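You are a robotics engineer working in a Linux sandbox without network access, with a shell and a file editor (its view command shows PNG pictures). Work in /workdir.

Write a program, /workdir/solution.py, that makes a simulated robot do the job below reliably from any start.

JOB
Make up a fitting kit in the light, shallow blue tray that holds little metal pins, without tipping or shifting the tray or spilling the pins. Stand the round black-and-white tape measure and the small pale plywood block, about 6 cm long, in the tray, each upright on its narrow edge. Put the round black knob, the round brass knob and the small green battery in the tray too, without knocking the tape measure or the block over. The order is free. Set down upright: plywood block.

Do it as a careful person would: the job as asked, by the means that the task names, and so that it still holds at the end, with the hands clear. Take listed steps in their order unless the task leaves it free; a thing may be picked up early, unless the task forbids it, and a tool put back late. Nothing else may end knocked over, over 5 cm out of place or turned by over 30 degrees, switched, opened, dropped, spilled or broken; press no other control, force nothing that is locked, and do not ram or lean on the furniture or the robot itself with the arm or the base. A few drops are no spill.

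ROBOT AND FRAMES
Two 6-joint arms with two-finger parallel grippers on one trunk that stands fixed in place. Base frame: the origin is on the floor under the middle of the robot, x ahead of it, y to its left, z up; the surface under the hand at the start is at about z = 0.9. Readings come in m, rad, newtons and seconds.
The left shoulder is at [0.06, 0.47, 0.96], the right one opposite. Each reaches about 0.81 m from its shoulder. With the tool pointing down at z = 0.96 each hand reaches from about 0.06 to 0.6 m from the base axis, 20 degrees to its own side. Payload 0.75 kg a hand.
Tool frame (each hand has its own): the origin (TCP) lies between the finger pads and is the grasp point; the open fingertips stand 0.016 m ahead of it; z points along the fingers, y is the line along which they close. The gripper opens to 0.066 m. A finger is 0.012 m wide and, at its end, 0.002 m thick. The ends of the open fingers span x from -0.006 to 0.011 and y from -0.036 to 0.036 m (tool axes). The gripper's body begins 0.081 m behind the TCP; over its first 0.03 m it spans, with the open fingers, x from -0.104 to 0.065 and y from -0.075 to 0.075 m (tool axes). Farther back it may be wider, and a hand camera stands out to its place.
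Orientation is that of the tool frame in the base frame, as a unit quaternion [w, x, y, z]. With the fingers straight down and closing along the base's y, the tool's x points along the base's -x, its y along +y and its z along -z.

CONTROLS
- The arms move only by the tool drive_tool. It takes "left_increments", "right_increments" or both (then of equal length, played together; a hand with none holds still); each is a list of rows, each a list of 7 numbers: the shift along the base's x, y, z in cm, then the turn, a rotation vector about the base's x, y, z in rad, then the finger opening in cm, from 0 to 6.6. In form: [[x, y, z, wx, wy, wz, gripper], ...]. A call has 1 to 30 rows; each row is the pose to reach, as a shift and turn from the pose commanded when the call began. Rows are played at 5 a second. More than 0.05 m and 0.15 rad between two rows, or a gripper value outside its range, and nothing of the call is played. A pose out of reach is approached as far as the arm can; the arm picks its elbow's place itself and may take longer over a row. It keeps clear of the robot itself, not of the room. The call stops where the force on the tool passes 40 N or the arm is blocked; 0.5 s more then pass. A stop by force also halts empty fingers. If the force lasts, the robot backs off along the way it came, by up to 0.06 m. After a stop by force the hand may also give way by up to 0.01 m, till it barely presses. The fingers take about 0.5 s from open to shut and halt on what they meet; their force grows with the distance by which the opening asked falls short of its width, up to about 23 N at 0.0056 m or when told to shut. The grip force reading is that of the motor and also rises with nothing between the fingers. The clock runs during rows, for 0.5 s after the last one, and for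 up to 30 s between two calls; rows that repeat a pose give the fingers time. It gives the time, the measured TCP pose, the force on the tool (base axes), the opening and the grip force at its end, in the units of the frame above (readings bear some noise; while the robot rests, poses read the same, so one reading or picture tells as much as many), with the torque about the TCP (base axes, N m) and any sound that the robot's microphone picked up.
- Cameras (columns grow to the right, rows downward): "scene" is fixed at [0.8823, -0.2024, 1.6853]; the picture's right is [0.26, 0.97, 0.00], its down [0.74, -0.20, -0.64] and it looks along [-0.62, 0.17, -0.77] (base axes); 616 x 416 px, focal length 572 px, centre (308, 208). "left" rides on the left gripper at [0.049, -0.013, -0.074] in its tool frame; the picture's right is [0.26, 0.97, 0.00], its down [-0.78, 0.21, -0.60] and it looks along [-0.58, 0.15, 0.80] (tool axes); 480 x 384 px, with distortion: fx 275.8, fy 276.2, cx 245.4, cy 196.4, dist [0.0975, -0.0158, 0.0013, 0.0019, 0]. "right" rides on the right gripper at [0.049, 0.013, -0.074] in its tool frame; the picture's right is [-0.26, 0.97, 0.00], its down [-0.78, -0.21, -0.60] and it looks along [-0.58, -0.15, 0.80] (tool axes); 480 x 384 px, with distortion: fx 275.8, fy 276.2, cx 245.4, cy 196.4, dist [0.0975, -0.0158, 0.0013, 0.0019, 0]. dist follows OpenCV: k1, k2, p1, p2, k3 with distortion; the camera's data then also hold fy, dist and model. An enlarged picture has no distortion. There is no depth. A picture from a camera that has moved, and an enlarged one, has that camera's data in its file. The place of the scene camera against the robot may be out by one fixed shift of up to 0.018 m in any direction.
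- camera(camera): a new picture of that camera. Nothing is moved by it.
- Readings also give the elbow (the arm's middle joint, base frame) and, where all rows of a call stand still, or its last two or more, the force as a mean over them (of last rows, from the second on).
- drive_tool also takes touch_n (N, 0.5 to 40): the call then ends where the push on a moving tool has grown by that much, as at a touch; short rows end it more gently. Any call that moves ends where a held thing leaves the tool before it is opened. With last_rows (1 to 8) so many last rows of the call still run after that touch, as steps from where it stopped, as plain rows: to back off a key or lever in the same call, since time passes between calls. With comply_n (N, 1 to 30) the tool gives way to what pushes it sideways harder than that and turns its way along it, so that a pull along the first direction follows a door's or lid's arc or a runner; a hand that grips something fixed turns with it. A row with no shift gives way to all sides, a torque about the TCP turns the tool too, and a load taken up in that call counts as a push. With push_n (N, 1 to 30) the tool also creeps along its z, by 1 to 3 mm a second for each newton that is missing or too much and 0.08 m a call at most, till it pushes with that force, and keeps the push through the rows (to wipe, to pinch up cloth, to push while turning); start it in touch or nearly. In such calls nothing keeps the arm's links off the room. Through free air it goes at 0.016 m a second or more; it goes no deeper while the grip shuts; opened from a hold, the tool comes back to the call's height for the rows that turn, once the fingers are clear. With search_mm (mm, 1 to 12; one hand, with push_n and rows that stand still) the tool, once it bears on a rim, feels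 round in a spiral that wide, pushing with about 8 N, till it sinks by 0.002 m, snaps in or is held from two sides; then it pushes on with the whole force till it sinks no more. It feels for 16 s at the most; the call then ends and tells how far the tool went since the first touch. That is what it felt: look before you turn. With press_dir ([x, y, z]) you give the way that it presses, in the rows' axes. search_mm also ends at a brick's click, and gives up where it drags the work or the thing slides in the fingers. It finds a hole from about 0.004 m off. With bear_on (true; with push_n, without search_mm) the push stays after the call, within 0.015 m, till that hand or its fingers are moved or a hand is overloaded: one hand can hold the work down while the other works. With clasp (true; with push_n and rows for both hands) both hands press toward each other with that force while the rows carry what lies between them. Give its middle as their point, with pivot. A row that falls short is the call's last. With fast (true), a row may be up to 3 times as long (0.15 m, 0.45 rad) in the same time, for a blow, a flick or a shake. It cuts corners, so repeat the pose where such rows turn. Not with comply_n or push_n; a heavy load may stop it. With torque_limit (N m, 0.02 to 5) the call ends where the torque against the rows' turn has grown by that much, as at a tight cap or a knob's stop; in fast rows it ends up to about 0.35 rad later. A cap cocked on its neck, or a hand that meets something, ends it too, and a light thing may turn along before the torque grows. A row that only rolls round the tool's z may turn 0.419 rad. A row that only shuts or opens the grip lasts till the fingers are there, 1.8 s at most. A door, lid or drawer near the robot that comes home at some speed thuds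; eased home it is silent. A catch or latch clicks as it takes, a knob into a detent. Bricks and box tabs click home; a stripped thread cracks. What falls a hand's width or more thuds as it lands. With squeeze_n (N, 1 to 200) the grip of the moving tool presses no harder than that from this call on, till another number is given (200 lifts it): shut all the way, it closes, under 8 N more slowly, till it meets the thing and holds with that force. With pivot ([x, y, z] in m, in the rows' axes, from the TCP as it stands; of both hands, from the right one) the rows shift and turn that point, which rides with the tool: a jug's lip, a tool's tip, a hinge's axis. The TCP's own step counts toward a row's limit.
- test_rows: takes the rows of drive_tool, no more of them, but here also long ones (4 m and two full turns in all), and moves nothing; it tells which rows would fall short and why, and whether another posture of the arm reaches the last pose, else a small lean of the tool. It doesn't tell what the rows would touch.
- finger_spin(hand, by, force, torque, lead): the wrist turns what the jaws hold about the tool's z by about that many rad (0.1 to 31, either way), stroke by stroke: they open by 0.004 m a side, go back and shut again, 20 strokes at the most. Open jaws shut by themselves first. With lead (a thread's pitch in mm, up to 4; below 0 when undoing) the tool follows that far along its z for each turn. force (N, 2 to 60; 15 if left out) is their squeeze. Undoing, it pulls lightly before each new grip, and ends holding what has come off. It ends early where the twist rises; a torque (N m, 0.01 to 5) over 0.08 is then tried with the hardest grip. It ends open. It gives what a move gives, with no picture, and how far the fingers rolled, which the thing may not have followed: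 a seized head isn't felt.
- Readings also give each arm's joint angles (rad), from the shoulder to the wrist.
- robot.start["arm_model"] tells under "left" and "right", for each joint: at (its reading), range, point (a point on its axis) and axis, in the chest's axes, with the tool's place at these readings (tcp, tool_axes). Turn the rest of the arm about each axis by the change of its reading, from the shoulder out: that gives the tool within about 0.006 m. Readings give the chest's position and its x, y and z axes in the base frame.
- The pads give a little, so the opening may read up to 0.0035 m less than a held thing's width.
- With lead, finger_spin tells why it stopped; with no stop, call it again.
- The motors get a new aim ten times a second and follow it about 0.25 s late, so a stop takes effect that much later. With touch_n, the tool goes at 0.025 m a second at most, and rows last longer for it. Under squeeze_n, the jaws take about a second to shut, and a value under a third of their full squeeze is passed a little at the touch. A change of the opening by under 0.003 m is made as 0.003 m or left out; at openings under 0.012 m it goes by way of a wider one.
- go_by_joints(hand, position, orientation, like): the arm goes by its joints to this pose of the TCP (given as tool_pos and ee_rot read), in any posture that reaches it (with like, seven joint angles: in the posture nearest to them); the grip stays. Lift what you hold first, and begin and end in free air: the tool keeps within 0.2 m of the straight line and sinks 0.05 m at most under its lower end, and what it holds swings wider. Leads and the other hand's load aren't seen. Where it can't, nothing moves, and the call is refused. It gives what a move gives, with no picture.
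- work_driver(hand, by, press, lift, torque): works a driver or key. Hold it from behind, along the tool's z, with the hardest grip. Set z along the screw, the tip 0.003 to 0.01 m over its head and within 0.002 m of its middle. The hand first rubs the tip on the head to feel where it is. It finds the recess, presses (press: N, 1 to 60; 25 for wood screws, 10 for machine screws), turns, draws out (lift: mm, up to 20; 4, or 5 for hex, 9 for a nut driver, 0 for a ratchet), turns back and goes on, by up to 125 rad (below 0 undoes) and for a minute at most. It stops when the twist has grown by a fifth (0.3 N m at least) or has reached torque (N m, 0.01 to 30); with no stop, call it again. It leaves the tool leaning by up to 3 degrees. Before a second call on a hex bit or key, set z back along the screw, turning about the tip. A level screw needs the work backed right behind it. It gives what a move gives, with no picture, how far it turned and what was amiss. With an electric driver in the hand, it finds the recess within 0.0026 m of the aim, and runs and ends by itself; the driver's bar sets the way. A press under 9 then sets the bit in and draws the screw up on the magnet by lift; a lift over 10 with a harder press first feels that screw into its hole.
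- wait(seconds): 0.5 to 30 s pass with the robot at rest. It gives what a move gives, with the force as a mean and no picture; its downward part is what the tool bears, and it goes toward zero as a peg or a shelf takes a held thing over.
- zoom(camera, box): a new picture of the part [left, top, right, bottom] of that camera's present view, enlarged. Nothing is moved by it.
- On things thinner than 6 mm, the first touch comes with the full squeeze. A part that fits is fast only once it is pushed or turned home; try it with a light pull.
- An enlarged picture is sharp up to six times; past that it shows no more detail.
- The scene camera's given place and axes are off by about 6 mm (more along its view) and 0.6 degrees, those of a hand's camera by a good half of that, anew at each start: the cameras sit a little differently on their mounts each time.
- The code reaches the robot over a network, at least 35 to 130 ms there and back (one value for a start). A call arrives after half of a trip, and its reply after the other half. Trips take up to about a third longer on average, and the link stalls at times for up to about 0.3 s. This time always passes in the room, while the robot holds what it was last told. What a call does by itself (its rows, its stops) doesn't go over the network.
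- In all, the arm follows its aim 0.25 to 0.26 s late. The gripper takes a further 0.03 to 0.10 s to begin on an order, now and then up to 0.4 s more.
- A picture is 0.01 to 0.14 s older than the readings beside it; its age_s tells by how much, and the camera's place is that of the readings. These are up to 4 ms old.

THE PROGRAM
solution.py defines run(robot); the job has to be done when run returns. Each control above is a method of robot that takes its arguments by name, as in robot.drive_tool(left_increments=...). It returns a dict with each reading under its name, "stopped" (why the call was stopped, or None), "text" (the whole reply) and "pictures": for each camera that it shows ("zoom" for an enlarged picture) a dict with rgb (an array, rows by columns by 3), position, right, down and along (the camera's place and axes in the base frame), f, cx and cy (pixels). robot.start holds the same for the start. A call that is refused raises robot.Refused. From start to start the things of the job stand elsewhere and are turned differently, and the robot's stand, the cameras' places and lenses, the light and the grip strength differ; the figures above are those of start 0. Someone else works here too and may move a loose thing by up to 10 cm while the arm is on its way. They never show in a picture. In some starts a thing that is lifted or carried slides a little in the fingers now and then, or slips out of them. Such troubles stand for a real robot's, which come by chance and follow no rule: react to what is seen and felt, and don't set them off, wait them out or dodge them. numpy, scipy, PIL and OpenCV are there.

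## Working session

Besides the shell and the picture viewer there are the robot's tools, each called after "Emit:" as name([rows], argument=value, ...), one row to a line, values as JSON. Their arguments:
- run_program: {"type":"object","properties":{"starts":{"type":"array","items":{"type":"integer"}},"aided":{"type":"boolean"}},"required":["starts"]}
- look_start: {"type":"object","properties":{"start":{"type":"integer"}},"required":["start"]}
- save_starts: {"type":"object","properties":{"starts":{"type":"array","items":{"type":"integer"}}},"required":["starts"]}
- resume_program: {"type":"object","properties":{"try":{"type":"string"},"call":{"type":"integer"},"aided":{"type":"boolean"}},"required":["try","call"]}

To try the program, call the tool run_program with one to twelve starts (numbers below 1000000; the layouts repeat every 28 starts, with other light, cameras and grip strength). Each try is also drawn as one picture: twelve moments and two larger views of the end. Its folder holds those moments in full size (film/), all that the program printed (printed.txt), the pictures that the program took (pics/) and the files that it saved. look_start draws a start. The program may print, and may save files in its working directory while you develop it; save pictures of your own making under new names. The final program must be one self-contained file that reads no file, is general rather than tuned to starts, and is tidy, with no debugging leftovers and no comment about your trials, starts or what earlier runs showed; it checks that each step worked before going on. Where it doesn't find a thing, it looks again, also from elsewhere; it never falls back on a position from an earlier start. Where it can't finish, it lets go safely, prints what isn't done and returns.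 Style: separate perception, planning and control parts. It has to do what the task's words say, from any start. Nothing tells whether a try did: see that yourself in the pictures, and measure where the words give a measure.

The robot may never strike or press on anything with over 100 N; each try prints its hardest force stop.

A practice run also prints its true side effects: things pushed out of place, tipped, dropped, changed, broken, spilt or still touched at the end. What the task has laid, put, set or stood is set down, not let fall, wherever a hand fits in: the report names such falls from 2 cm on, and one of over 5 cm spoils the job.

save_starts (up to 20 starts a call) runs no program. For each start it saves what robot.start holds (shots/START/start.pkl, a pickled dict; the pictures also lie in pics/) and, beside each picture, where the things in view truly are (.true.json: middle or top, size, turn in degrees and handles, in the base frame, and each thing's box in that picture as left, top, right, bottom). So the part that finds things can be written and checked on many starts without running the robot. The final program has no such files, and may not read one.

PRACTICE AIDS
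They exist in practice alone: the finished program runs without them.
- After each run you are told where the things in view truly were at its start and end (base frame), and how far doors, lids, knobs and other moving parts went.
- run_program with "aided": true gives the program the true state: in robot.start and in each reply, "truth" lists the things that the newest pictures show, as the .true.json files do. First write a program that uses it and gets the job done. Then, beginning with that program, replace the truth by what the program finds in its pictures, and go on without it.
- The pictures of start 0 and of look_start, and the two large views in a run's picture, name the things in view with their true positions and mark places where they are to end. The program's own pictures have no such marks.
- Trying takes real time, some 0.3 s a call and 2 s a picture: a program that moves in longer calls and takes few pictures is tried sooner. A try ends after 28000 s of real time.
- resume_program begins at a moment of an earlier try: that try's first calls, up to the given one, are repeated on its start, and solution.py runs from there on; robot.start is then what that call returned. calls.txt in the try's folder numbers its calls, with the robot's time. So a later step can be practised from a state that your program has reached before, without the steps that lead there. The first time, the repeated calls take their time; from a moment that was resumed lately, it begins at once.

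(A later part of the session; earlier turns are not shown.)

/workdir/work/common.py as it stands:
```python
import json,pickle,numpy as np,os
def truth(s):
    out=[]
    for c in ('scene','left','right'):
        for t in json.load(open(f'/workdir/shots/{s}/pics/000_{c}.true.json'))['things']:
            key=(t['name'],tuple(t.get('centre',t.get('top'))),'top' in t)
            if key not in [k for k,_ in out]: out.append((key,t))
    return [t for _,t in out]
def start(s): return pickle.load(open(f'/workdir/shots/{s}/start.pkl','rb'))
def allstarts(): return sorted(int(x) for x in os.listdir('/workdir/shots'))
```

```bash
cd /workdir; ls runs runs/003_start0 runs/003_start0/*/ | head -90; head -c 6000 runs/003_start0/printed.txt; head -20 runs/003_start0/calls.txt | cut -c1-200
```

```text
runs:
003_start0

runs/003_start0:
calls.txt
film
film.png
log.pkl
pics
printed.txt
solution.py

runs/003_start0/film/:
00_0s.png
01_5s.png
02_16s.png
03_23s.png
04_29s.png
05_34s.png
06_47s.png
07_47s.png
08_53s.png
09_58s.png
10_72s.png
11_76s.png

runs/003_start0/pics/:
000_left.json
000_left.png
000_right.json
000_right.png
000_scene.json
000_scene.png
001_zoom.json
001_zoom.png
002_zoom.json
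002_zoom.png
003_zoom.json
003_zoom.png
004_zoom.json
004_zoom.png
005_zoom.json
005_zoom.png
006_zoom.json
006_zoom.png
011_left.json
011_left.png
014_left.json
014_left.png
017_left.json
017_left.png
021_left.json
021_left.png
024_right.json
024_right.png
026_right.json
026_right.png
029_right.json
029_right.png
031_right.json
031_right.png
033_right.json
033_right.png
036_right.json
036_right.png
038_right.json
038_right.png
040_right.json
040_right.png
043_right.json
043_right.png
045_right.json
045_right.png
048_right.json
048_right.png
050_right.json
050_right.png
053_right.json
053_right.png
055_right.json
055_right.png
057_right.json
057_right.png
058_zoom.json
058_zoom.png
059_zoom.json
059_zoom.png
062_scene.json
062_scene.png
063_zoom.json
<class 'list'> [{'name': 'tape measure', 'centre': [0.443, -0.253, 0.933], 'size': [0.072, 0.032, 0.067], 'yaw': 163.0, 'tilt': 1, 'foot_top_z': [0.9, 0.967]}, {'name': 'hardware tray', 'top': [0.456, 0.005, 0.903], 'size': [0.176, 0.106], 'yaw': -153.0}, {'name': 'plywood sample', 'centre': [0.384, 0.183, 0.925], 'size': [0.018, 0.06, 0.05], 'yaw': -168.0, 'tilt': 0, 'foot_top_z': [0.9, 0.95]}, {'name': 'fresh battery', 'centre': [0.423, 0.283, 0.908], 'size': [0.048, 0.026, 0.017], 'yaw': -116.0, 'tilt': 0, 'foot_top_z': [0.9, 0.917]}, {'name': 'hardware tray', 'centre': [0.456, 0.005, 0.917], 'size': [0.2
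3.85 times; it has an f, cx and cy of its own
{'position': array([ 0.8823, -0.2024,  1.6853]), 'right': array([0.2608, 0.9654, 0.    ]), 'down': array([ 0.74  , -0.1999, -0.6423]), 'along': array([-0.62  ,  0.1675, -0.7665]), 'f': 2200.2, 'cx': -84.7, 'cy': 723.9, 'age_s': 0.116, 'rgb': (416, 616, 3)}
left [0.3  0.35 1.12] err mm [ 2.4 -2.2  2.5] deg [-0.5  0.2  0. ] None [13.2, -7.4, 9.1] 3.3 []
time_s: 3.3
left_tool_pos: [0.3024, 0.3478, 1.1225]
left_ee_rot: [-0.005, 0.0, 1.0, 0.001]
left_wrist_force: [13.2, -7.4, 9.1]
left_wrist_torque: [-0.02, -0.26, 0.03]
left_width: 0.0659
left_gripper_force: 0.1
left_joint angles: [0.464, -0.264, 0.0, 1.642, 0.003, 1.773, 0.463]
left_elbow: [0.0421, 0.4789, 1.265]
right_tool_pos: [0.3059, -0.1783, 1.1555]
right_ee_rot: [-0.003, -0.001, 1.0, -0.002]
right_wrist_force: [0.3, 0.9, 0.9]
right_wrist_torque: [0.0, -0.04, 0.02]
right_width: 0.0659
right_gripper_force: 0.0
right_joint angles: [0.869, 0.148, 0.0, 1.058, 0.003, 1.946, 0.867]
right_elbow: [0.127, -0.3911, 1.2478]
left joints allow a turn about the tool's z of: [3.491, -2.443]
chest position: [0.0001, 0.0, 0.9601]
chest axes: [[1.0, 0.0, 0.0], [0.0, 1.0, 0.0], [0.0, 0.0, 1.0]]
dict_keys(['stopped', 'text', 'time_s', 'left_tool_pos', 'left_ee_rot', 'left_wrist_force', 'left_wrist_torque', 'left_width', 'left_gripper_force', 'left_joint angles', 'left_elbow', 'right_tool_pos', 'right_ee_rot', 'right_wrist_force', 'right_wrist_torque', 'right_width', 'right_gripper_force', 'right_joint angles', 'right_elbow', "left joints allow a turn about the tool's z of", 'chest position', 'chest axes', 'truth', 'pictures'])
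left [0.3  0.35 1.12] err mm [ 2.  -0.5  2.2] deg [-0.3  0.5  0. ] None [11.8, -4.9, 6.9] 4.6 []
left [0.3  0.35 1.12] err mm [ 1.9 -0.5  2.1] deg [-0.3  0.5  0. ] None [11.5, -4.8, 7.6] 5.4 []
left [0.3  0.35 1.12] err mm [ 1.7 -0.3  2. ] deg [-0.3  0.6  0. ] None [11.9, -6.1, 7.3] 6.5 []
left [0.3  0.35 1.12] err mm [ 1.7 -0.3  2. ] deg [-0.3  0.6  0. ] None [11.3, -6.6, 7.3] 7.4 []
left [0.3  0.35 1.12] err mm [ 1.5 -0.1  1.9] deg [-0.5  0.6  0.1] None [11.2, -6.9, 7.6] 8.5 []
left [0.3  0.35 1.12] err mm [ 1.4 -0.1  2. ] deg [-0.5  0.6  0.1] None [10.8, -7.1, 6.3] 9.3 []
left [0.3  0.35 1.12] err mm [ 1.1 -0.5  1.9] deg [-0.2  0.6  0. ] None [7.8, -4.2, 3.6] 10.5 []
left [0.3  0.35 1.12] err mm [ 1.1 -0.4  2. ] deg [-0.2  0.6  0. ] None [8.1, -4.1, 3.0] 11.3 []
right hand would fall short: row 1 (row 1: the arm is stretched; short by 0.158 m and 0.0 rad; no clear posture reaches the last pose from here)
right [ 0.33 -0.08  1.08] err mm [-1.4 -4.4 -0.1] deg [-0.2  0.8 -0.5] None [-14.3, -20.7, -12.9] 13.6 []
right [ 0.36 -0.07  1.02] err mm [-1.7 -3.   5.7] deg [ 0.6  0.3 -0.2] None [1.4, 4.1, 6.8] 15.0 []
right [ 0.4  -0.04  1.  ] err mm [-2.8 -1.4 -8.6] deg [-0.3  1.7  0.1] None [11.1, 15.2, 6.3] 16.4 []
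right [ 0.42 -0.02  0.98] err mm [ -0.8  -2.9 -20.8] deg [-1.6  2.1  0.3] None [15.2, 20.1, 1.1] 17.8 []
right [0.36 0.   1.04] err mm [ 0.1 -3.  -1.3] deg [-0.  -0.2  0.3] None [-13.6, -29.4, -13.7] 19.9 []
right [ 0.44 -0.08  1.04] err mm [-2.6 -2.6  0.1] deg [-0.   1.5 -0.1] None [-23.3, -18.8, -12.9] 23.5 []
right [ 0.4  -0.2   1.06] err mm [  1.2   3.5 -10.4] deg [-0.3  0.9  0.5] None [18.6, 14.9, 5.5] 27.1 []
right [ 0.42 -0.25  1.02] err mm [ 0.2 -0.9 -8.7] deg [-0.6  1.1  0.6] None [18.4, 12.3, 4.1] 28.4 []
right [ 0.44 -0.33  1.  ] err mm [-0.1 -1.6 -7.7] deg [-0.1  1.3 -0.2] None [19.3, 7.0, 5.2] 29.8 []
right [ 0.44 -0.36  1.  ] err mm [-0.2 -0.3 -7.4] deg [ 0.4  2.4 -0.3] None [18.4, 6.4, 3.5] 32.7 []
right [ 0.43 -0.36  0.98] err mm [-1.5 -1.3 -5.3] deg [0.2 2.3 0.5] None [17.1, 0.9, 0.7] 34.5 []
right [ 0.43 -0.36  1.05] err mm [-4.  -3.2  1.7] deg [0.6 0.1 0.2] None [-15.6, -5.1, -8.8] 37.7 []
right [ 0.3  -0.15  1.03] err mm [-3.  -6.3  0. ] deg [-0.2  0.3  0. ] None [-8.9, -14.5, -6.2] 40.3 []
right [ 0.31 -0.15  0.97] err mm [-3.2 -0.2  6.3] deg [ 0.5 -0.3  0. ] None [1.5, 3.2, 6.9] 41.6 []
right [ 0.29 -0.15  0.96] err mm [-1.9 -2.  -6.3] deg [-1.3  0.7  0. ] None [6.9, 15.9, 0.6] 43.4 []
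taken
{'position': array([ 0.2101, -0.1384,  0.993 ]), 'right': array([0.2202, 0.97  , 0.1029]), 'down': array([ 0.381 , -0.1826,  0.9064]), 'along': array([ 0.898 , -0.1603, -0.4097]), 'f': 287.4, 'cx': 245.5, 'cy': 196.4, 'age_s': 0.034, 'rgb': (384, 480, 3)}
{'position': array([ 0.2101, -0.1384,  0.993 ]), 'right': array([0.22  , 0.97  , 0.1029]), 'down': array([ 0.3808, -0.1825,  0.9065]), 'along': array([ 0.8981, -0.1602, -0.4095]), 'f': 561.0, 'cx': 250.9, 'cy': 383.4, 'age_s': 0.053, 'rgb': (384, 480, 3)}
right [ 0.33 -0.2   1.1 ] err mm [-2.2 -2.7  2. ] deg [ 0.5  0.7 -0.2] None [-12.8, -12.3, -12.8] 46.8 []
right [ 0.3  -0.35  1.12] err mm [4.1 3.1 0.1] deg [0.1 0.5 0.6] None [11.7, 7.1, 8.0] 49.9 []
left [0.36 0.2  1.08] err mm [-3.1  5.6  4.1] deg [-0.2  0.2  0. ] None [-13.3, 12.6, -8.4] 51.7 []
left [0.37  0.183 1.01 ] err mm [-0.5  2.5  8.7] deg [-0.7 -0.7 -0.2] None [2.1, -0.9, 7.5] 53.1 []
left [0.38 0.2  1.  ] err mm [-1.4  1.3  6.6] deg [-0.8  1.1  0.2] None [2.9, -2.4, 7.0] 56.7 []
left [0.38 0.21 0.99] err mm [ 0.2  1.4 -5.7] deg [ 0.7  2.5 -0.8] None [15.8, -8.2, 0.4] 58.5 []
left [0.42 0.3  1.02] err mm [-4.   0.4  3.7] deg [-1.   1.4 -0.1] None [-16.4, 7.2, -6.8] 60.4 []
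left [0.425 0.29  0.96 ] err mm [-1.5  3.1  9.4] deg [-0.4  1.5  0.4] None [2.7, -0.1 0.2 s zoom
2 0.3 s zoom
3 0.5 s zoom
4 0.6 s zoom
5 0.7 s zoom
6 0.8 s zoom
7 3.3 s drive_tool
8 4.6 s drive_tool
9 5.4 s drive_tool
10 5.5 s camera
11 6.5 s drive_tool
12 7.4 s drive_tool
13 7.5 s camera
14 8.5 s drive_tool
15 9.3 s drive_tool
16 9.4 s camera
17 10.5 s drive_tool
18 11.3 s drive_tool
19 11.4 s camera
20 11.6 s test_rows
```

```bash
cd /workdir; cat >> work/common.py <<'E'
import cv2,glob
def load(run):
    if not os.path.isdir(run): run=sorted(glob.glob(f'/workdir/runs/{run}*'))[-1]
    f=open(run+'/log.pkl','rb'); L=[]
    while True:
        try: n,k,o=pickle.load(f)
        except Exception: break
        for c,p in o.get('pictures',{}).items(): p['rgb']=cv2.imdecode(p.pop('png'),1)
        L.append((n,k,o))
    return L
def sheet(ims,cols,fn,labels=None,scale=1):
    h=max(i.shape[0] for i in ims);w=max(i.shape[1] for i in ims)
    W=np.zeros((h*((len(ims)+cols-1)//cols),w*cols,3),np.uint8)
    for n,i in enumerate(ims):
        if i.ndim==2: i=np.dstack([i]*3)
        i=np.ascontiguousarray(i).copy()
        if labels: cv2.putText(i,str(labels[n]),(3,14),0,.5,(255,255,0),1)
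        W[n//cols*h:n//cols*h+i.shape[0],n%cols*w:n%cols*w+i.shape[1]]=i
    if scale!=1: W=cv2.resize(W,None,fx=scale,fy=scale,interpolation=cv2.INTER_AREA)
    cv2.imwrite('/workdir/work/'+fn,W[...,::-1])
E
cd work; python3 -c "
from common import *
L=load('003')
P=[(i,c,p) for i,(n,k,o) in enumerate(L) for c,p in o.get('pictures',{}).items() if i]
print([(n,round(k.get('_real',0),1)) for n,k,o in L][:30])
z=[x for x in P if x[1] in('zoom','scene')]
sheet([p['rgb'] for _,_,p in z[:6]+z[7:]],3,'a.png',[i for i,_,_ in z[:6]+z[7:]])
z=[x for x in P if x[1]=='right']
sheet([p['rgb'] for _,_,p in z],4,'b.png',[i for i,_,_ in z])
z=[x for x in P if x[1]=='left']
sheet([p['rgb'] for _,_,p in z],4,'c.png',[i for i,_,_ in z])
"
```

```text
[('start', 0), ('zoom', 0.7), ('zoom', 0.5), ('zoom', 0.5), ('zoom', 0.5), ('zoom', 0.5), ('zoom', 0.5), ('drive_tool', 2.6), ('drive_tool', 1.3), ('drive_tool', 0.8), ('camera', 0.7), ('drive_tool', 1.2), ('drive_tool', 0.9), ('camera', 0.5), ('drive_tool', 1.1), ('drive_tool', 0.9), ('camera', 0.5), ('drive_tool', 1.2), ('drive_tool', 1.1), ('camera', 0.5), ('test_rows', 0.2), ('drive_tool', 2.0), ('camera', 0.5), ('drive_tool', 1.4), ('camera', 0.5), ('drive_tool', 1.5), ('camera', 0.7), ('drive_tool', 1.4), ('camera', 0.7), ('drive_tool', 2.3)]
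```

View /workdir/work/a.png

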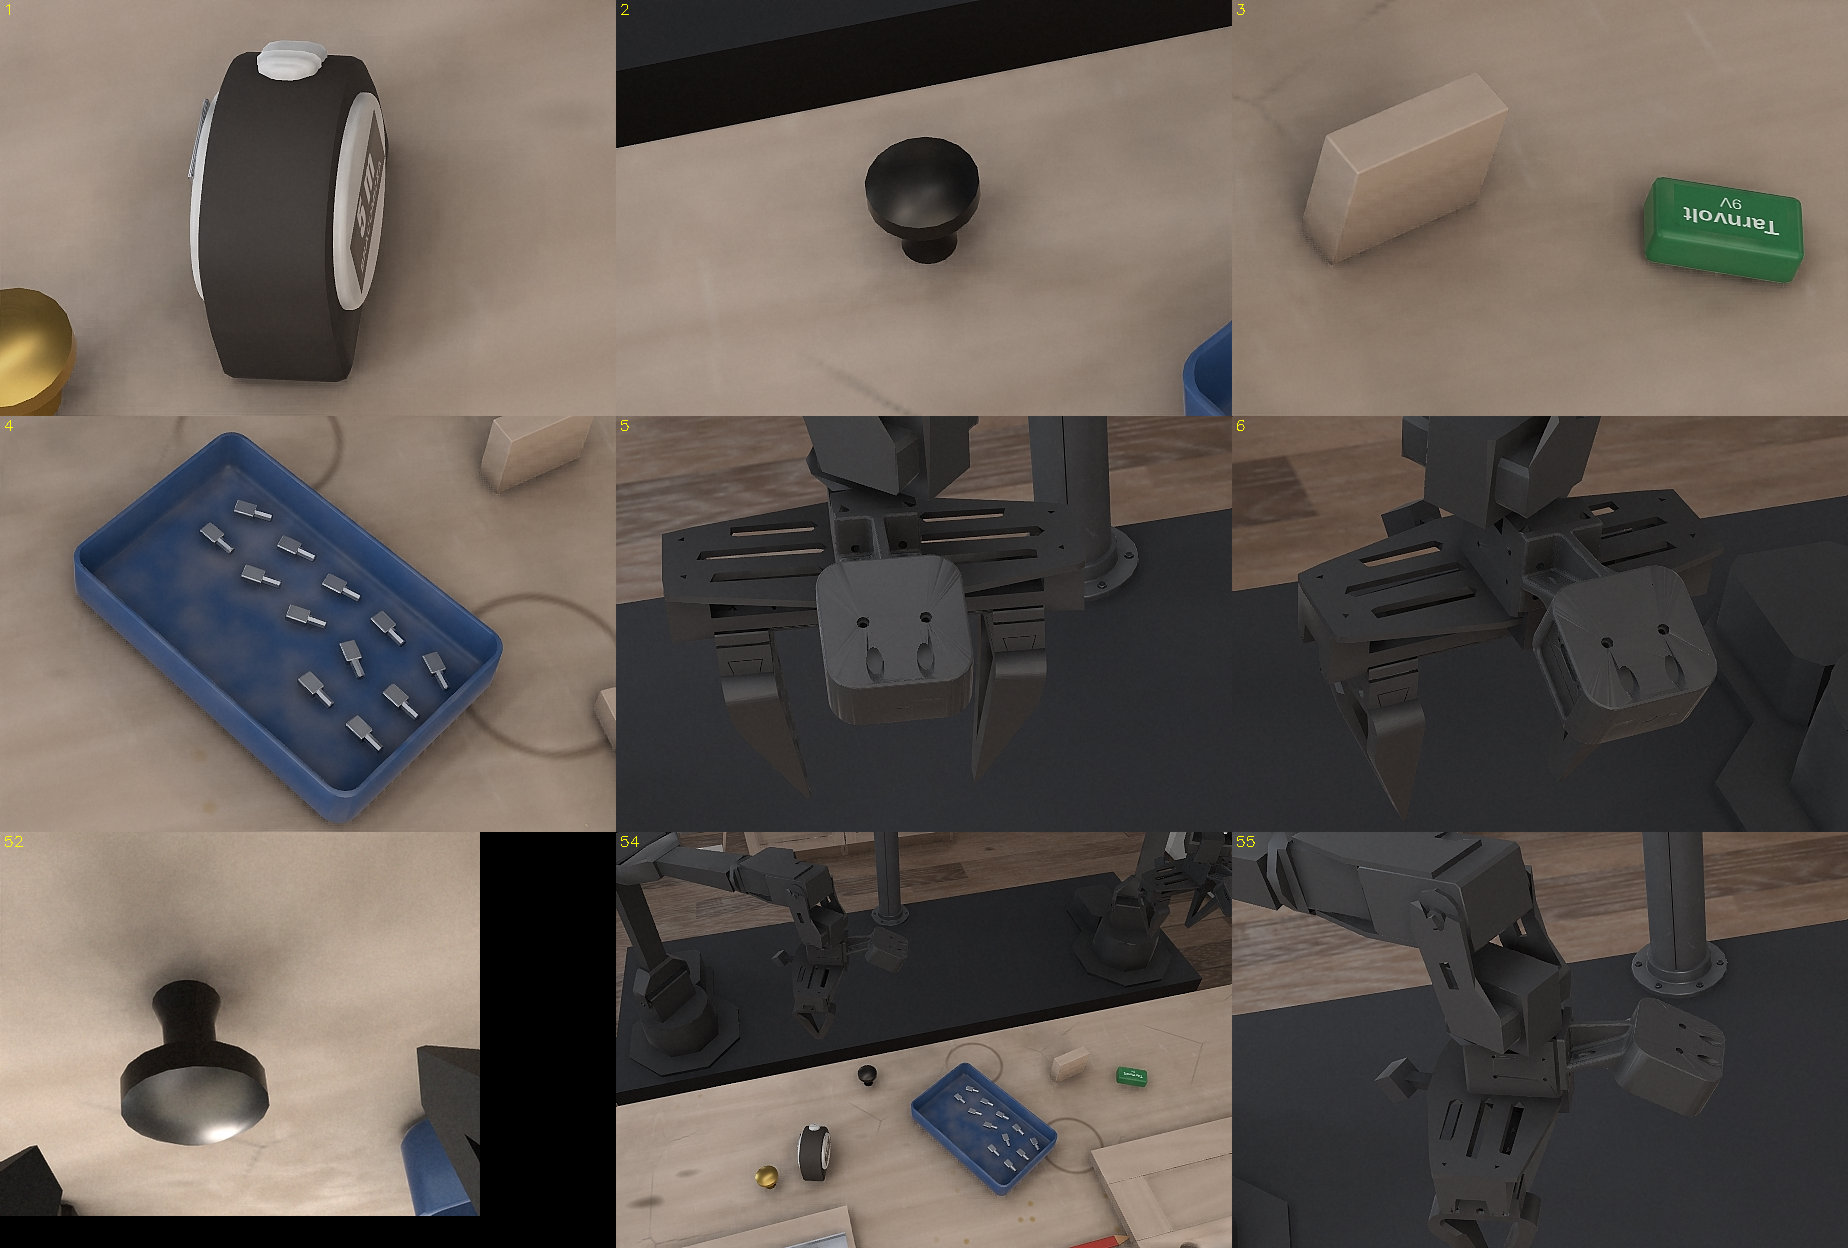

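View /workdir/work/b.png

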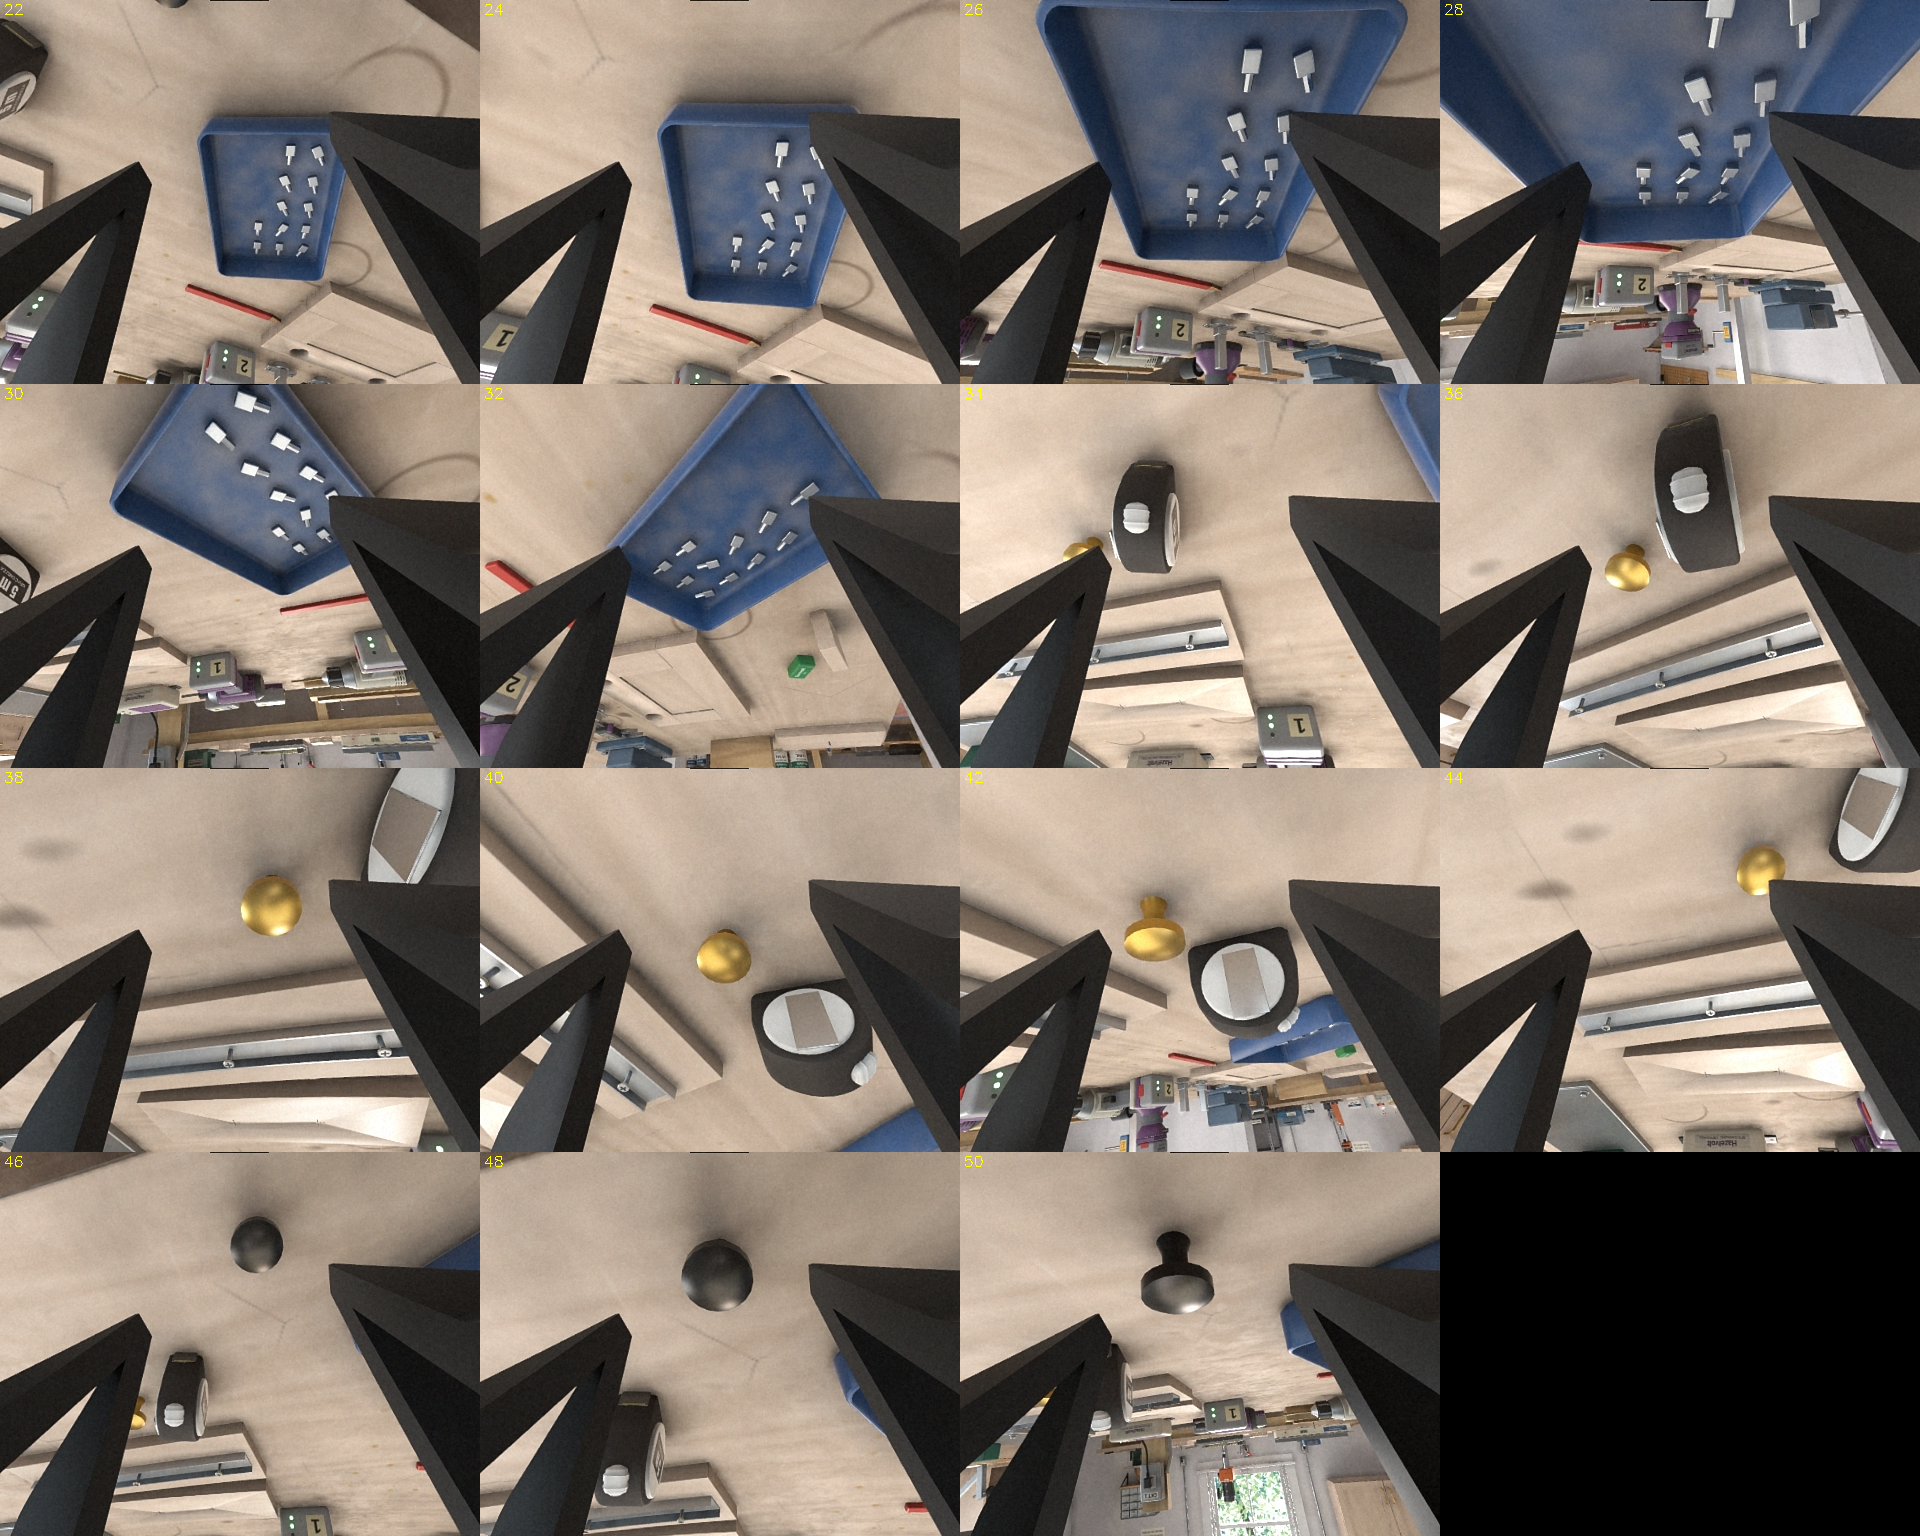

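View /workdir/work/c.png

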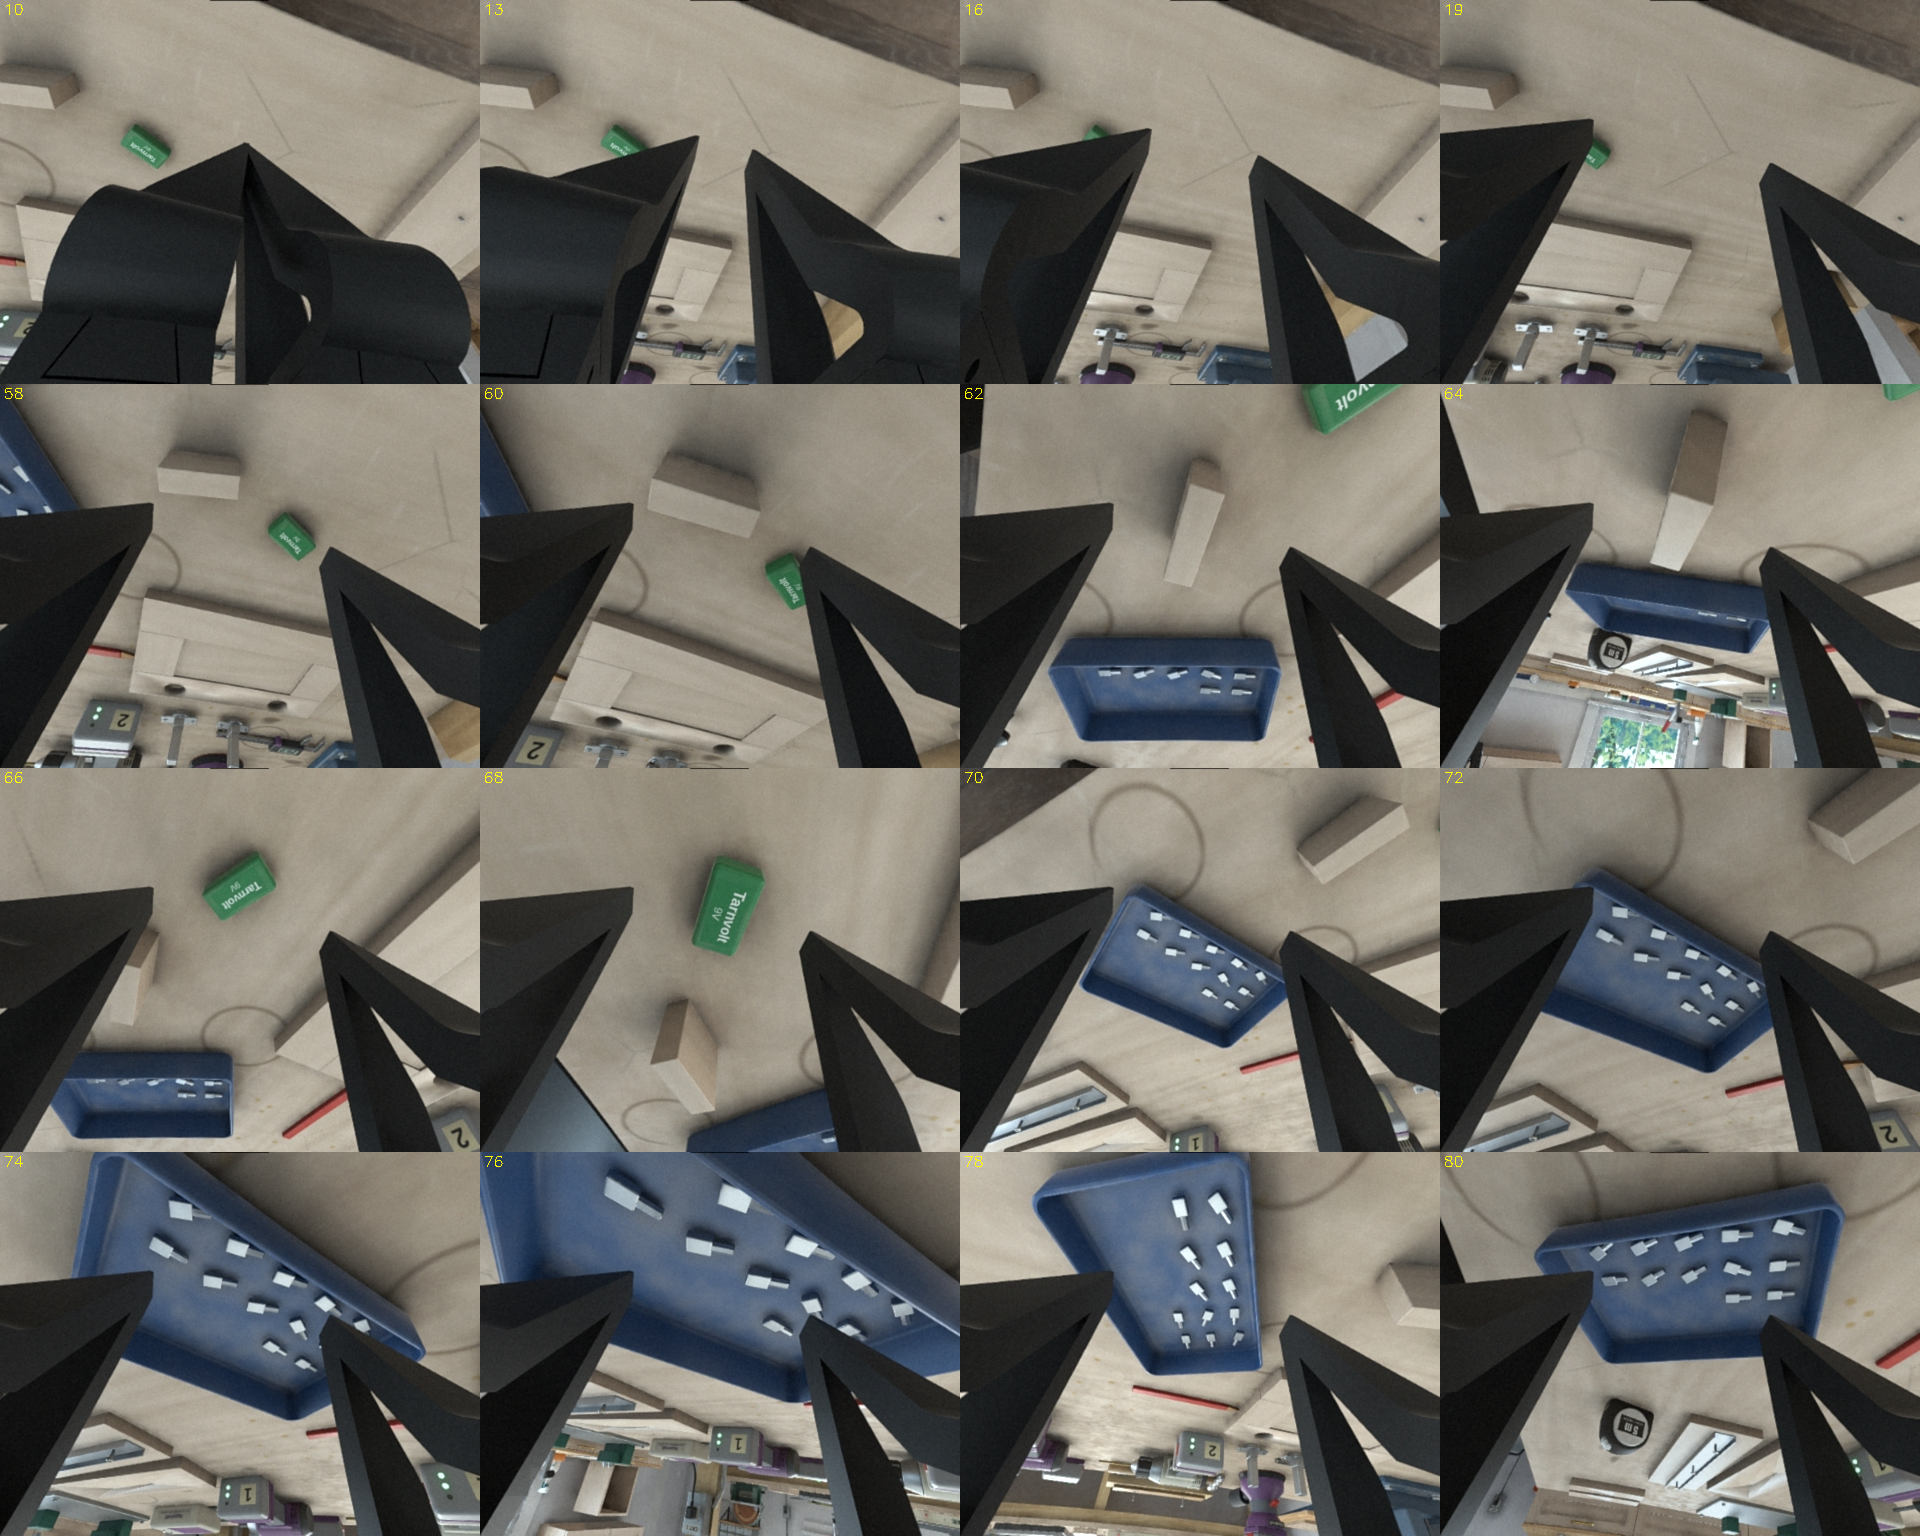

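```bash
cd /workdir/work; cat > kin.py <<'E'
import numpy as np
from scipy.spatial.transform import Rotation as Rot
def rotm(w): return Rot.from_rotvec(w).as_matrix()
def rotv(R): return Rot.from_matrix(R).as_rotvec()
def Rq(q): return Rot.from_quat([q[1],q[2],q[3],q[0]]).as_matrix()
IDX=[0,1,3,4,5,6]
class Kin:
    def __init__(s,st,h):
        m=st['arm_model'][h]; c=np.array(st['chest position'])
        s.at=np.array(m['at'])[IDX]; s.P=np.array(m['point'])[IDX]+c; A=np.array(m['axis'])[IDX]; s.A=A/np.linalg.norm(A,axis=1)[:,None]
        s.tcp=np.array(m['tcp'])+c; s.R=Rot.from_matrix(np.array(m['tool_axes']).T).as_matrix(); s.rng=np.array(m['range'])[IDX]
    def fk(s,q,full=False):
        R=np.eye(3);t=np.zeros(3);P=[];A=[]
        for j in range(6):
            P.append(R@s.P[j]+t);A.append(R@s.A[j])
            Rj=rotm(s.A[j]*(q[j]-s.at[j])); t=t+R@(s.P[j]-Rj@s.P[j]); R=R@Rj
        p=R@s.tcp+t
        if full: return p,R@s.R,np.array(P),np.array(A)
        return p,R@s.R
    def jac(s,q):
        p,R,P,A=s.fk(q,True); return np.vstack([np.cross(A,p-P).T,A.T])
    def ik(s,p,R,q):
        q=np.array(q,float)
        for i in range(40):
            a,B=s.fk(q); e=np.r_[p-a,rotv(R@B.T)]
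            if np.abs(e).max()<1e-7: break
            J=s.jac(q); q+=np.linalg.solve(J.T@J+1e-6*np.eye(6),J.T@e)
        return q
E
python3 -c "
from common import *; from kin import *
np.set_printoptions(linewidth=220,suppress=True,precision=1)
L=load('003'); st=L[0][2]
for h in ('left','right'):
    K=Kin(st,h); q0=K.at.copy(); p,R=K.fk(q0)
    print(np.degrees(rotv(R@Rq(st[h+'_ee_rot']).T)),np.degrees(rotv(R.T@Rq(st[h+'_ee_rot']).T)))
    for n,k,o in L:
        if n=='drive_tool' and h+'_increments' in k:
            r=np.array(k[h+'_increments'][-1]); p=p+r[:3]/100; R=rotm(r[3:6])@R
            q=np.array(o[h+'_joint angles'])[IDX]; qc=K.ik(p,R,q)
            a,B=K.fk(q)
            tau=K.jac(q).T@np.r_[o[h+'_wrist_force'],o[h+'_wrist_torque']]
            print('dq',((q-q0)*1000).round().astype(int),'lag',((qc-q)*1000).round().astype(int),'tau',tau.round(2).tolist(),'fk',(a-o[h+'_tool_pos'])*1000)
            q0=q
for s in range(4):
    st=start(s)
    for h in ('left','right'):
        K=Kin(st,h); p,R,P,A=K.fk(np.zeros(6),True); print(s,h,p*1000,(P*1000).ravel())
print(A,R)
"
```

```text
[ 0.  -0.1  0. ] [ 0.  -0.6  0. ]
dq [-588 -583  712    4 -131 -588] lag [  5 -13  22 -10  -9   4] tau [0.15, -0.25, -5.05, 0.04, -3.24, 0.03] fk [0.5 0.1 0.5]
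dq [-3 -1  4  0  4 -2] lag [  8 -12  18 -10 -13   6] tau [-0.19, 0.34, -3.7, -0.05, -2.39, -0.05] fk [-0.1 -0.2 -0.1]
dq [0 0 0 0 0 0] lag [  8 -12  18 -10 -13   6] tau [-0.2, 0.1, -3.86, -0.06, -2.32, -0.03] fk [ 0.  -0.2  0. ]
dq [-2  0  0  2  0 -2] lag [ 10 -12  18 -12 -13   8] tau [0.01, 0.3, -3.93, -0.1, -2.54, 0.03] fk [ 0.3 -0.3  0.1]
dq [ 0 -2  2  0  0  0] lag [ 10 -10  16 -12 -13   8] tau [0.19, 0.31, -3.83, 0.06, -2.42, 0.04] fk [-0.2 -0.   0.1]
dq [-2  0  0  0  0  0] lag [ 12 -10  16 -12 -13   8] tau [0.23, 0.2, -3.96, 0.14, -2.47, 0.09] fk [0.2 0.2 0.2]
dq [0 0 0 0 0 0] lag [ 12 -10  16 -12 -13   8] tau [0.37, 0.5, -3.55, 0.15, -2.42, 0.05] fk [0.3 0.2 0.1]
dq [ 4  0  1 -2  0  2] lag [  8 -10  15 -10 -13   6] tau [0.1, 0.43, -2.35, 0.13, -1.79, -0.03] fk [ 0.2  0.1 -0.1]
dq [0 0 0 0 0 0] lag [  8 -10  15 -10 -13   6] tau [0.07, 0.67, -2.17, 0.12, -1.79, -0.06] fk [ 0.2 -0.  -0.2]
dq [ 265  403 -330    2  -89  265] lag [  7  19 -12  -6  -9   6] tau [-0.21, 1.41, 5.86, -0.13, 3.99, -0.01] fk [-0.2 -0.2  0.1]
dq [  16   65  131   -2 -213  222] lag [ 5 20  0 -4 -4  8] tau [-0.3, -2.71, -2.43, -0.02, -0.14, -0.02] fk [ 0.1 -0.  -0.3]
dq [  -51     7    30    18   -14 -1618] lag [ 10   4  17 -21 -28   9] tau [-0.03, -2.41, -2.62, 0.13, -0.41, 0.02] fk [ 0.  -0.1 -0. ]
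dq [-206 -189  410  473 -475 -435] lag [ 12 -29  23  -3 -46   7] tau [-1.3, 0.52, -4.77, 0.37, -3.11, -0.05] fk [0.2 0.6 0.2]
dq [ -54  114 -365 -468  515  170] lag [ 10   2  10 -26 -30  14] tau [0.18, 1.22, 5.73, 0.13, 3.23, 0.02] fk [0.1 0.2 0.1]
dq [  12   66   95   -9 -155 -643] lag [ 15   2  28 -16 -54  10] tau [-0.2, -2.49, -2.42, 0.04, -0.13, 0.02] fk [ 0.1  0.8 -0.3]
dq [ 512  244 -756    0  492 1747] lag [ 10   5   5 -18 -14  10] tau [0.27, 3.26, 6.98, 0.15, 4.83, -0.04] fk [-0.2  0.3  0.2]
dq [ -33   74   70   -1 -150  -33] lag [  5   5  16 -17 -19   5] tau [0.52, -2.79, -2.61, 0.34, -0.69, -0.0] fk [ 0.3  0.  -0.5]
dq [ -13    1  136  -25 -367  -17] lag [  5 -16   3 -26 -15  14] tau [0.32, -1.89, -5.5, 0.24, -3.83, 0.06] fk [0.3 0.1 0.1]
dq [   2  -43  232  -49 -429   29] lag [  8 -35   7 -30 -18  24] tau [-0.04, -0.25, -6.28, 0.02, -4.36, 0.07] fk [-0.2  0.4 -0.2]
dq [ 173  220 -695 -174  813  878] lag [  1  41 -78  -3  43   2] tau [-1.52, 4.34, 7.46, 0.25, 6.47, -0.04] fk [-0.  -0.3 -0.2]
dq [ -363  -112   194   448   -99 -1848] lag [  6  -7  13 -21 -32  -4] tau [1.7, 3.76, 7.78, -0.22, 6.03, 0.06] fk [-0.6 -0.2  0.4]
[-0.1  0.1 -0. ] [-0.1 -0.8 -0. ]
dq [  91  290 -170    6 -117 -683] lag [  6  13 -23 -10   0  -5] tau [-0.03, 3.25, 7.11, 0.04, 5.19, -0.0] fk [-0.6  0.1 -0.4]
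dq [ -37   66   72    1 -155  -44] lag [  5  21 -14 -12  -1   1] tau [0.63, -2.69, -2.31, 0.18, -0.41, 0.04] fk [-0.4 -0.2  0.5]
dq [ -14    6  126  -26 -365  -15] lag [  5  -5 -17 -20   2   8] tau [0.37, -2.42, -5.54, 0.2, -3.51, 0.03] fk [ 0.4 -0.4 -0.3]
dq [   2  -39  226  -49 -424   26] lag [  9 -30  -6 -24  -6  22] tau [0.39, -0.25, -6.1, 0.05, -4.2, 0.04] fk [0.5 0.1 0.6]
dq [ 171  236 -727 -169  832  874] lag [  3  33 -64   1  37   1] tau [-2.42, 4.75, 7.59, -0.21, 6.48, -0.0] fk [0.5 0.1 0.5]
dq [ -361  -129   227   445  -122 -1850] lag [  7  -1   0 -20 -19   0] tau [1.83, 4.24, 8.02, -0.11, 5.96, 0.02] fk [ 0.1  0.1 -0.3]
dq [ -49 -294  415 -204   53 1487] lag [ -1 -20  -5  -7  11   8] tau [-0.02, -0.7, -6.39, 0.1, -5.17, 0.02] fk [ 0.3 -0.2 -0. ]
dq [-126  -50  201   -5 -145  171] lag [  2 -16  -7  -1   3  11] tau [0.44, -0.23, -5.85, 0.17, -4.02, -0.04] fk [ 0.1  0.1 -0.2]
dq [-200  -51  132    5  -82 -487] lag [  7 -15  -3  -8  -2   6] tau [-0.0, -0.99, -6.23, -0.05, -3.64, -0.01] fk [0.1 0.  0.8]
dq [  -74   -17    27     9    10 -1347] lag [ 11 -30  14 -19 -26   9] tau [0.38, -0.55, -5.73, 0.4, -3.64, 0.04] fk [-0.2 -0.5 -0.4]
dq [-235 -138  329  543 -309 -464] lag [  6 -25  16  -1 -35  -1] tau [-1.34, 0.34, -4.72, 0.62, -2.93, -0.01] fk [0.1 0.6 0.6]
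dq [ 241   45 -408 -547  437 1738] lag [ 11  17 -15 -13   2  15] tau [-0.16, 1.43, 5.55, 0.01, 2.86, -0.05] fk [0.5 0.2 0.4]
dq [644  47  12  -9 -51 646] lag [  5  20 -26  -2   2   7] tau [-0.62, 1.65, 5.98, -0.24, 3.78, -0.03] fk [ 0.2 -0.1  0.3]
dq [  -9   53  112   -1 -180   -9] lag [-6 19 -5 -1 -2 -4] tau [0.26, -2.33, -2.55, 0.25, -0.3, 0.05] fk [ 0.   0.  -0.3]
dq [ 272 -117  326 -573 -307  546] lag [ -1 -13  -4  -4  -6   5] tau [1.19, 0.02, -5.06, -0.67, -2.88, 0.05] fk [ 0.5 -0.4 -0.2]
dq [ -408    23  -623   585   710 -1984] lag [ 10   8  -5 -17  -5   4] tau [0.08, 1.95, 6.11, -0.08, 3.15, 0.04] fk [ 0.3  0.3 -0.4]
dq [-314 -341  313   -7   32  979] lag [  1 -20  20  -8  -5  12] tau [0.34, -0.46, -4.78, 0.32, -3.18, -0.05] fk [-0.   0.2  0.6]
0 left [ 119.6  470.  1759.7] [  60.1  470.   912.1   60.1  470.   960.1  119.7  470.  1260.1  119.7  470.  1460.   119.7  470.  1560.   119.7  470.  1664.7]
0 right [ 119.6 -470.  1759.9] [  60.1 -470.   912.    60.1 -470.   960.1  119.7 -470.  1260.1  119.6 -470.  1460.   119.6 -470.  1560.1  119.7 -470.  1664.9]
1 left [ 119.3  470.  1759.6] [  59.7  470.   911.9   59.7  470.   959.9  119.3  470.  1259.9  119.2  470.  1459.9  119.3  470.  1559.9  119.3  470.  1664.6]
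1 right [ 119.2 -470.  1759.6] [  59.7 -470.   911.8   59.7 -470.   959.9  119.3 -470.  1259.9  119.3 -470.  1459.9  119.3 -470.  1559.9  119.2 -470.  1664.6]
2 left [ 119.5  469.9 1759.6] [  60.   469.9  911.9   60.   469.9  959.9  119.6  469.9 1259.9  119.6  469.9 1459.8  119.6  469.9 1559.9  119.6  469.9 1664.6]
2 right [ 119.5 -470.1 1759.5] [  60.  -470.1  911.8   60.  -470.1  959.9  119.6 -470.1 1259.9  119.6 -470.1 1459.9  119.6 -470.1 1559.8  119.6 -470.1 1664.6]
3 left [ 119.3  470.  1759.8] [  59.8  470.   912.    59.8  470.   960.   119.4  470.  1260.   119.4  470.  1460.   119.4  470.  1560.   119.4  470.  1664.8]
3 right [ 119.2 -469.9 1759.8] [  59.8 -470.   911.9   59.8 -470.   960.   119.3 -470.  1260.   119.4 -470.  1460.   119.3 -470.  1560.1  119.4 -470.  1664.8]
[[ 0.  0.  1.]
 [ 0.  1.  0.]
 [ 0.  1.  0.]
 [-0.  0.  1.]
 [-0.  1. -0.]
 [-0.  0.  1.]] [[ 1. -0. -0.]
 [ 0.  1.  0.]
 [ 0. -0.  1.]]
```

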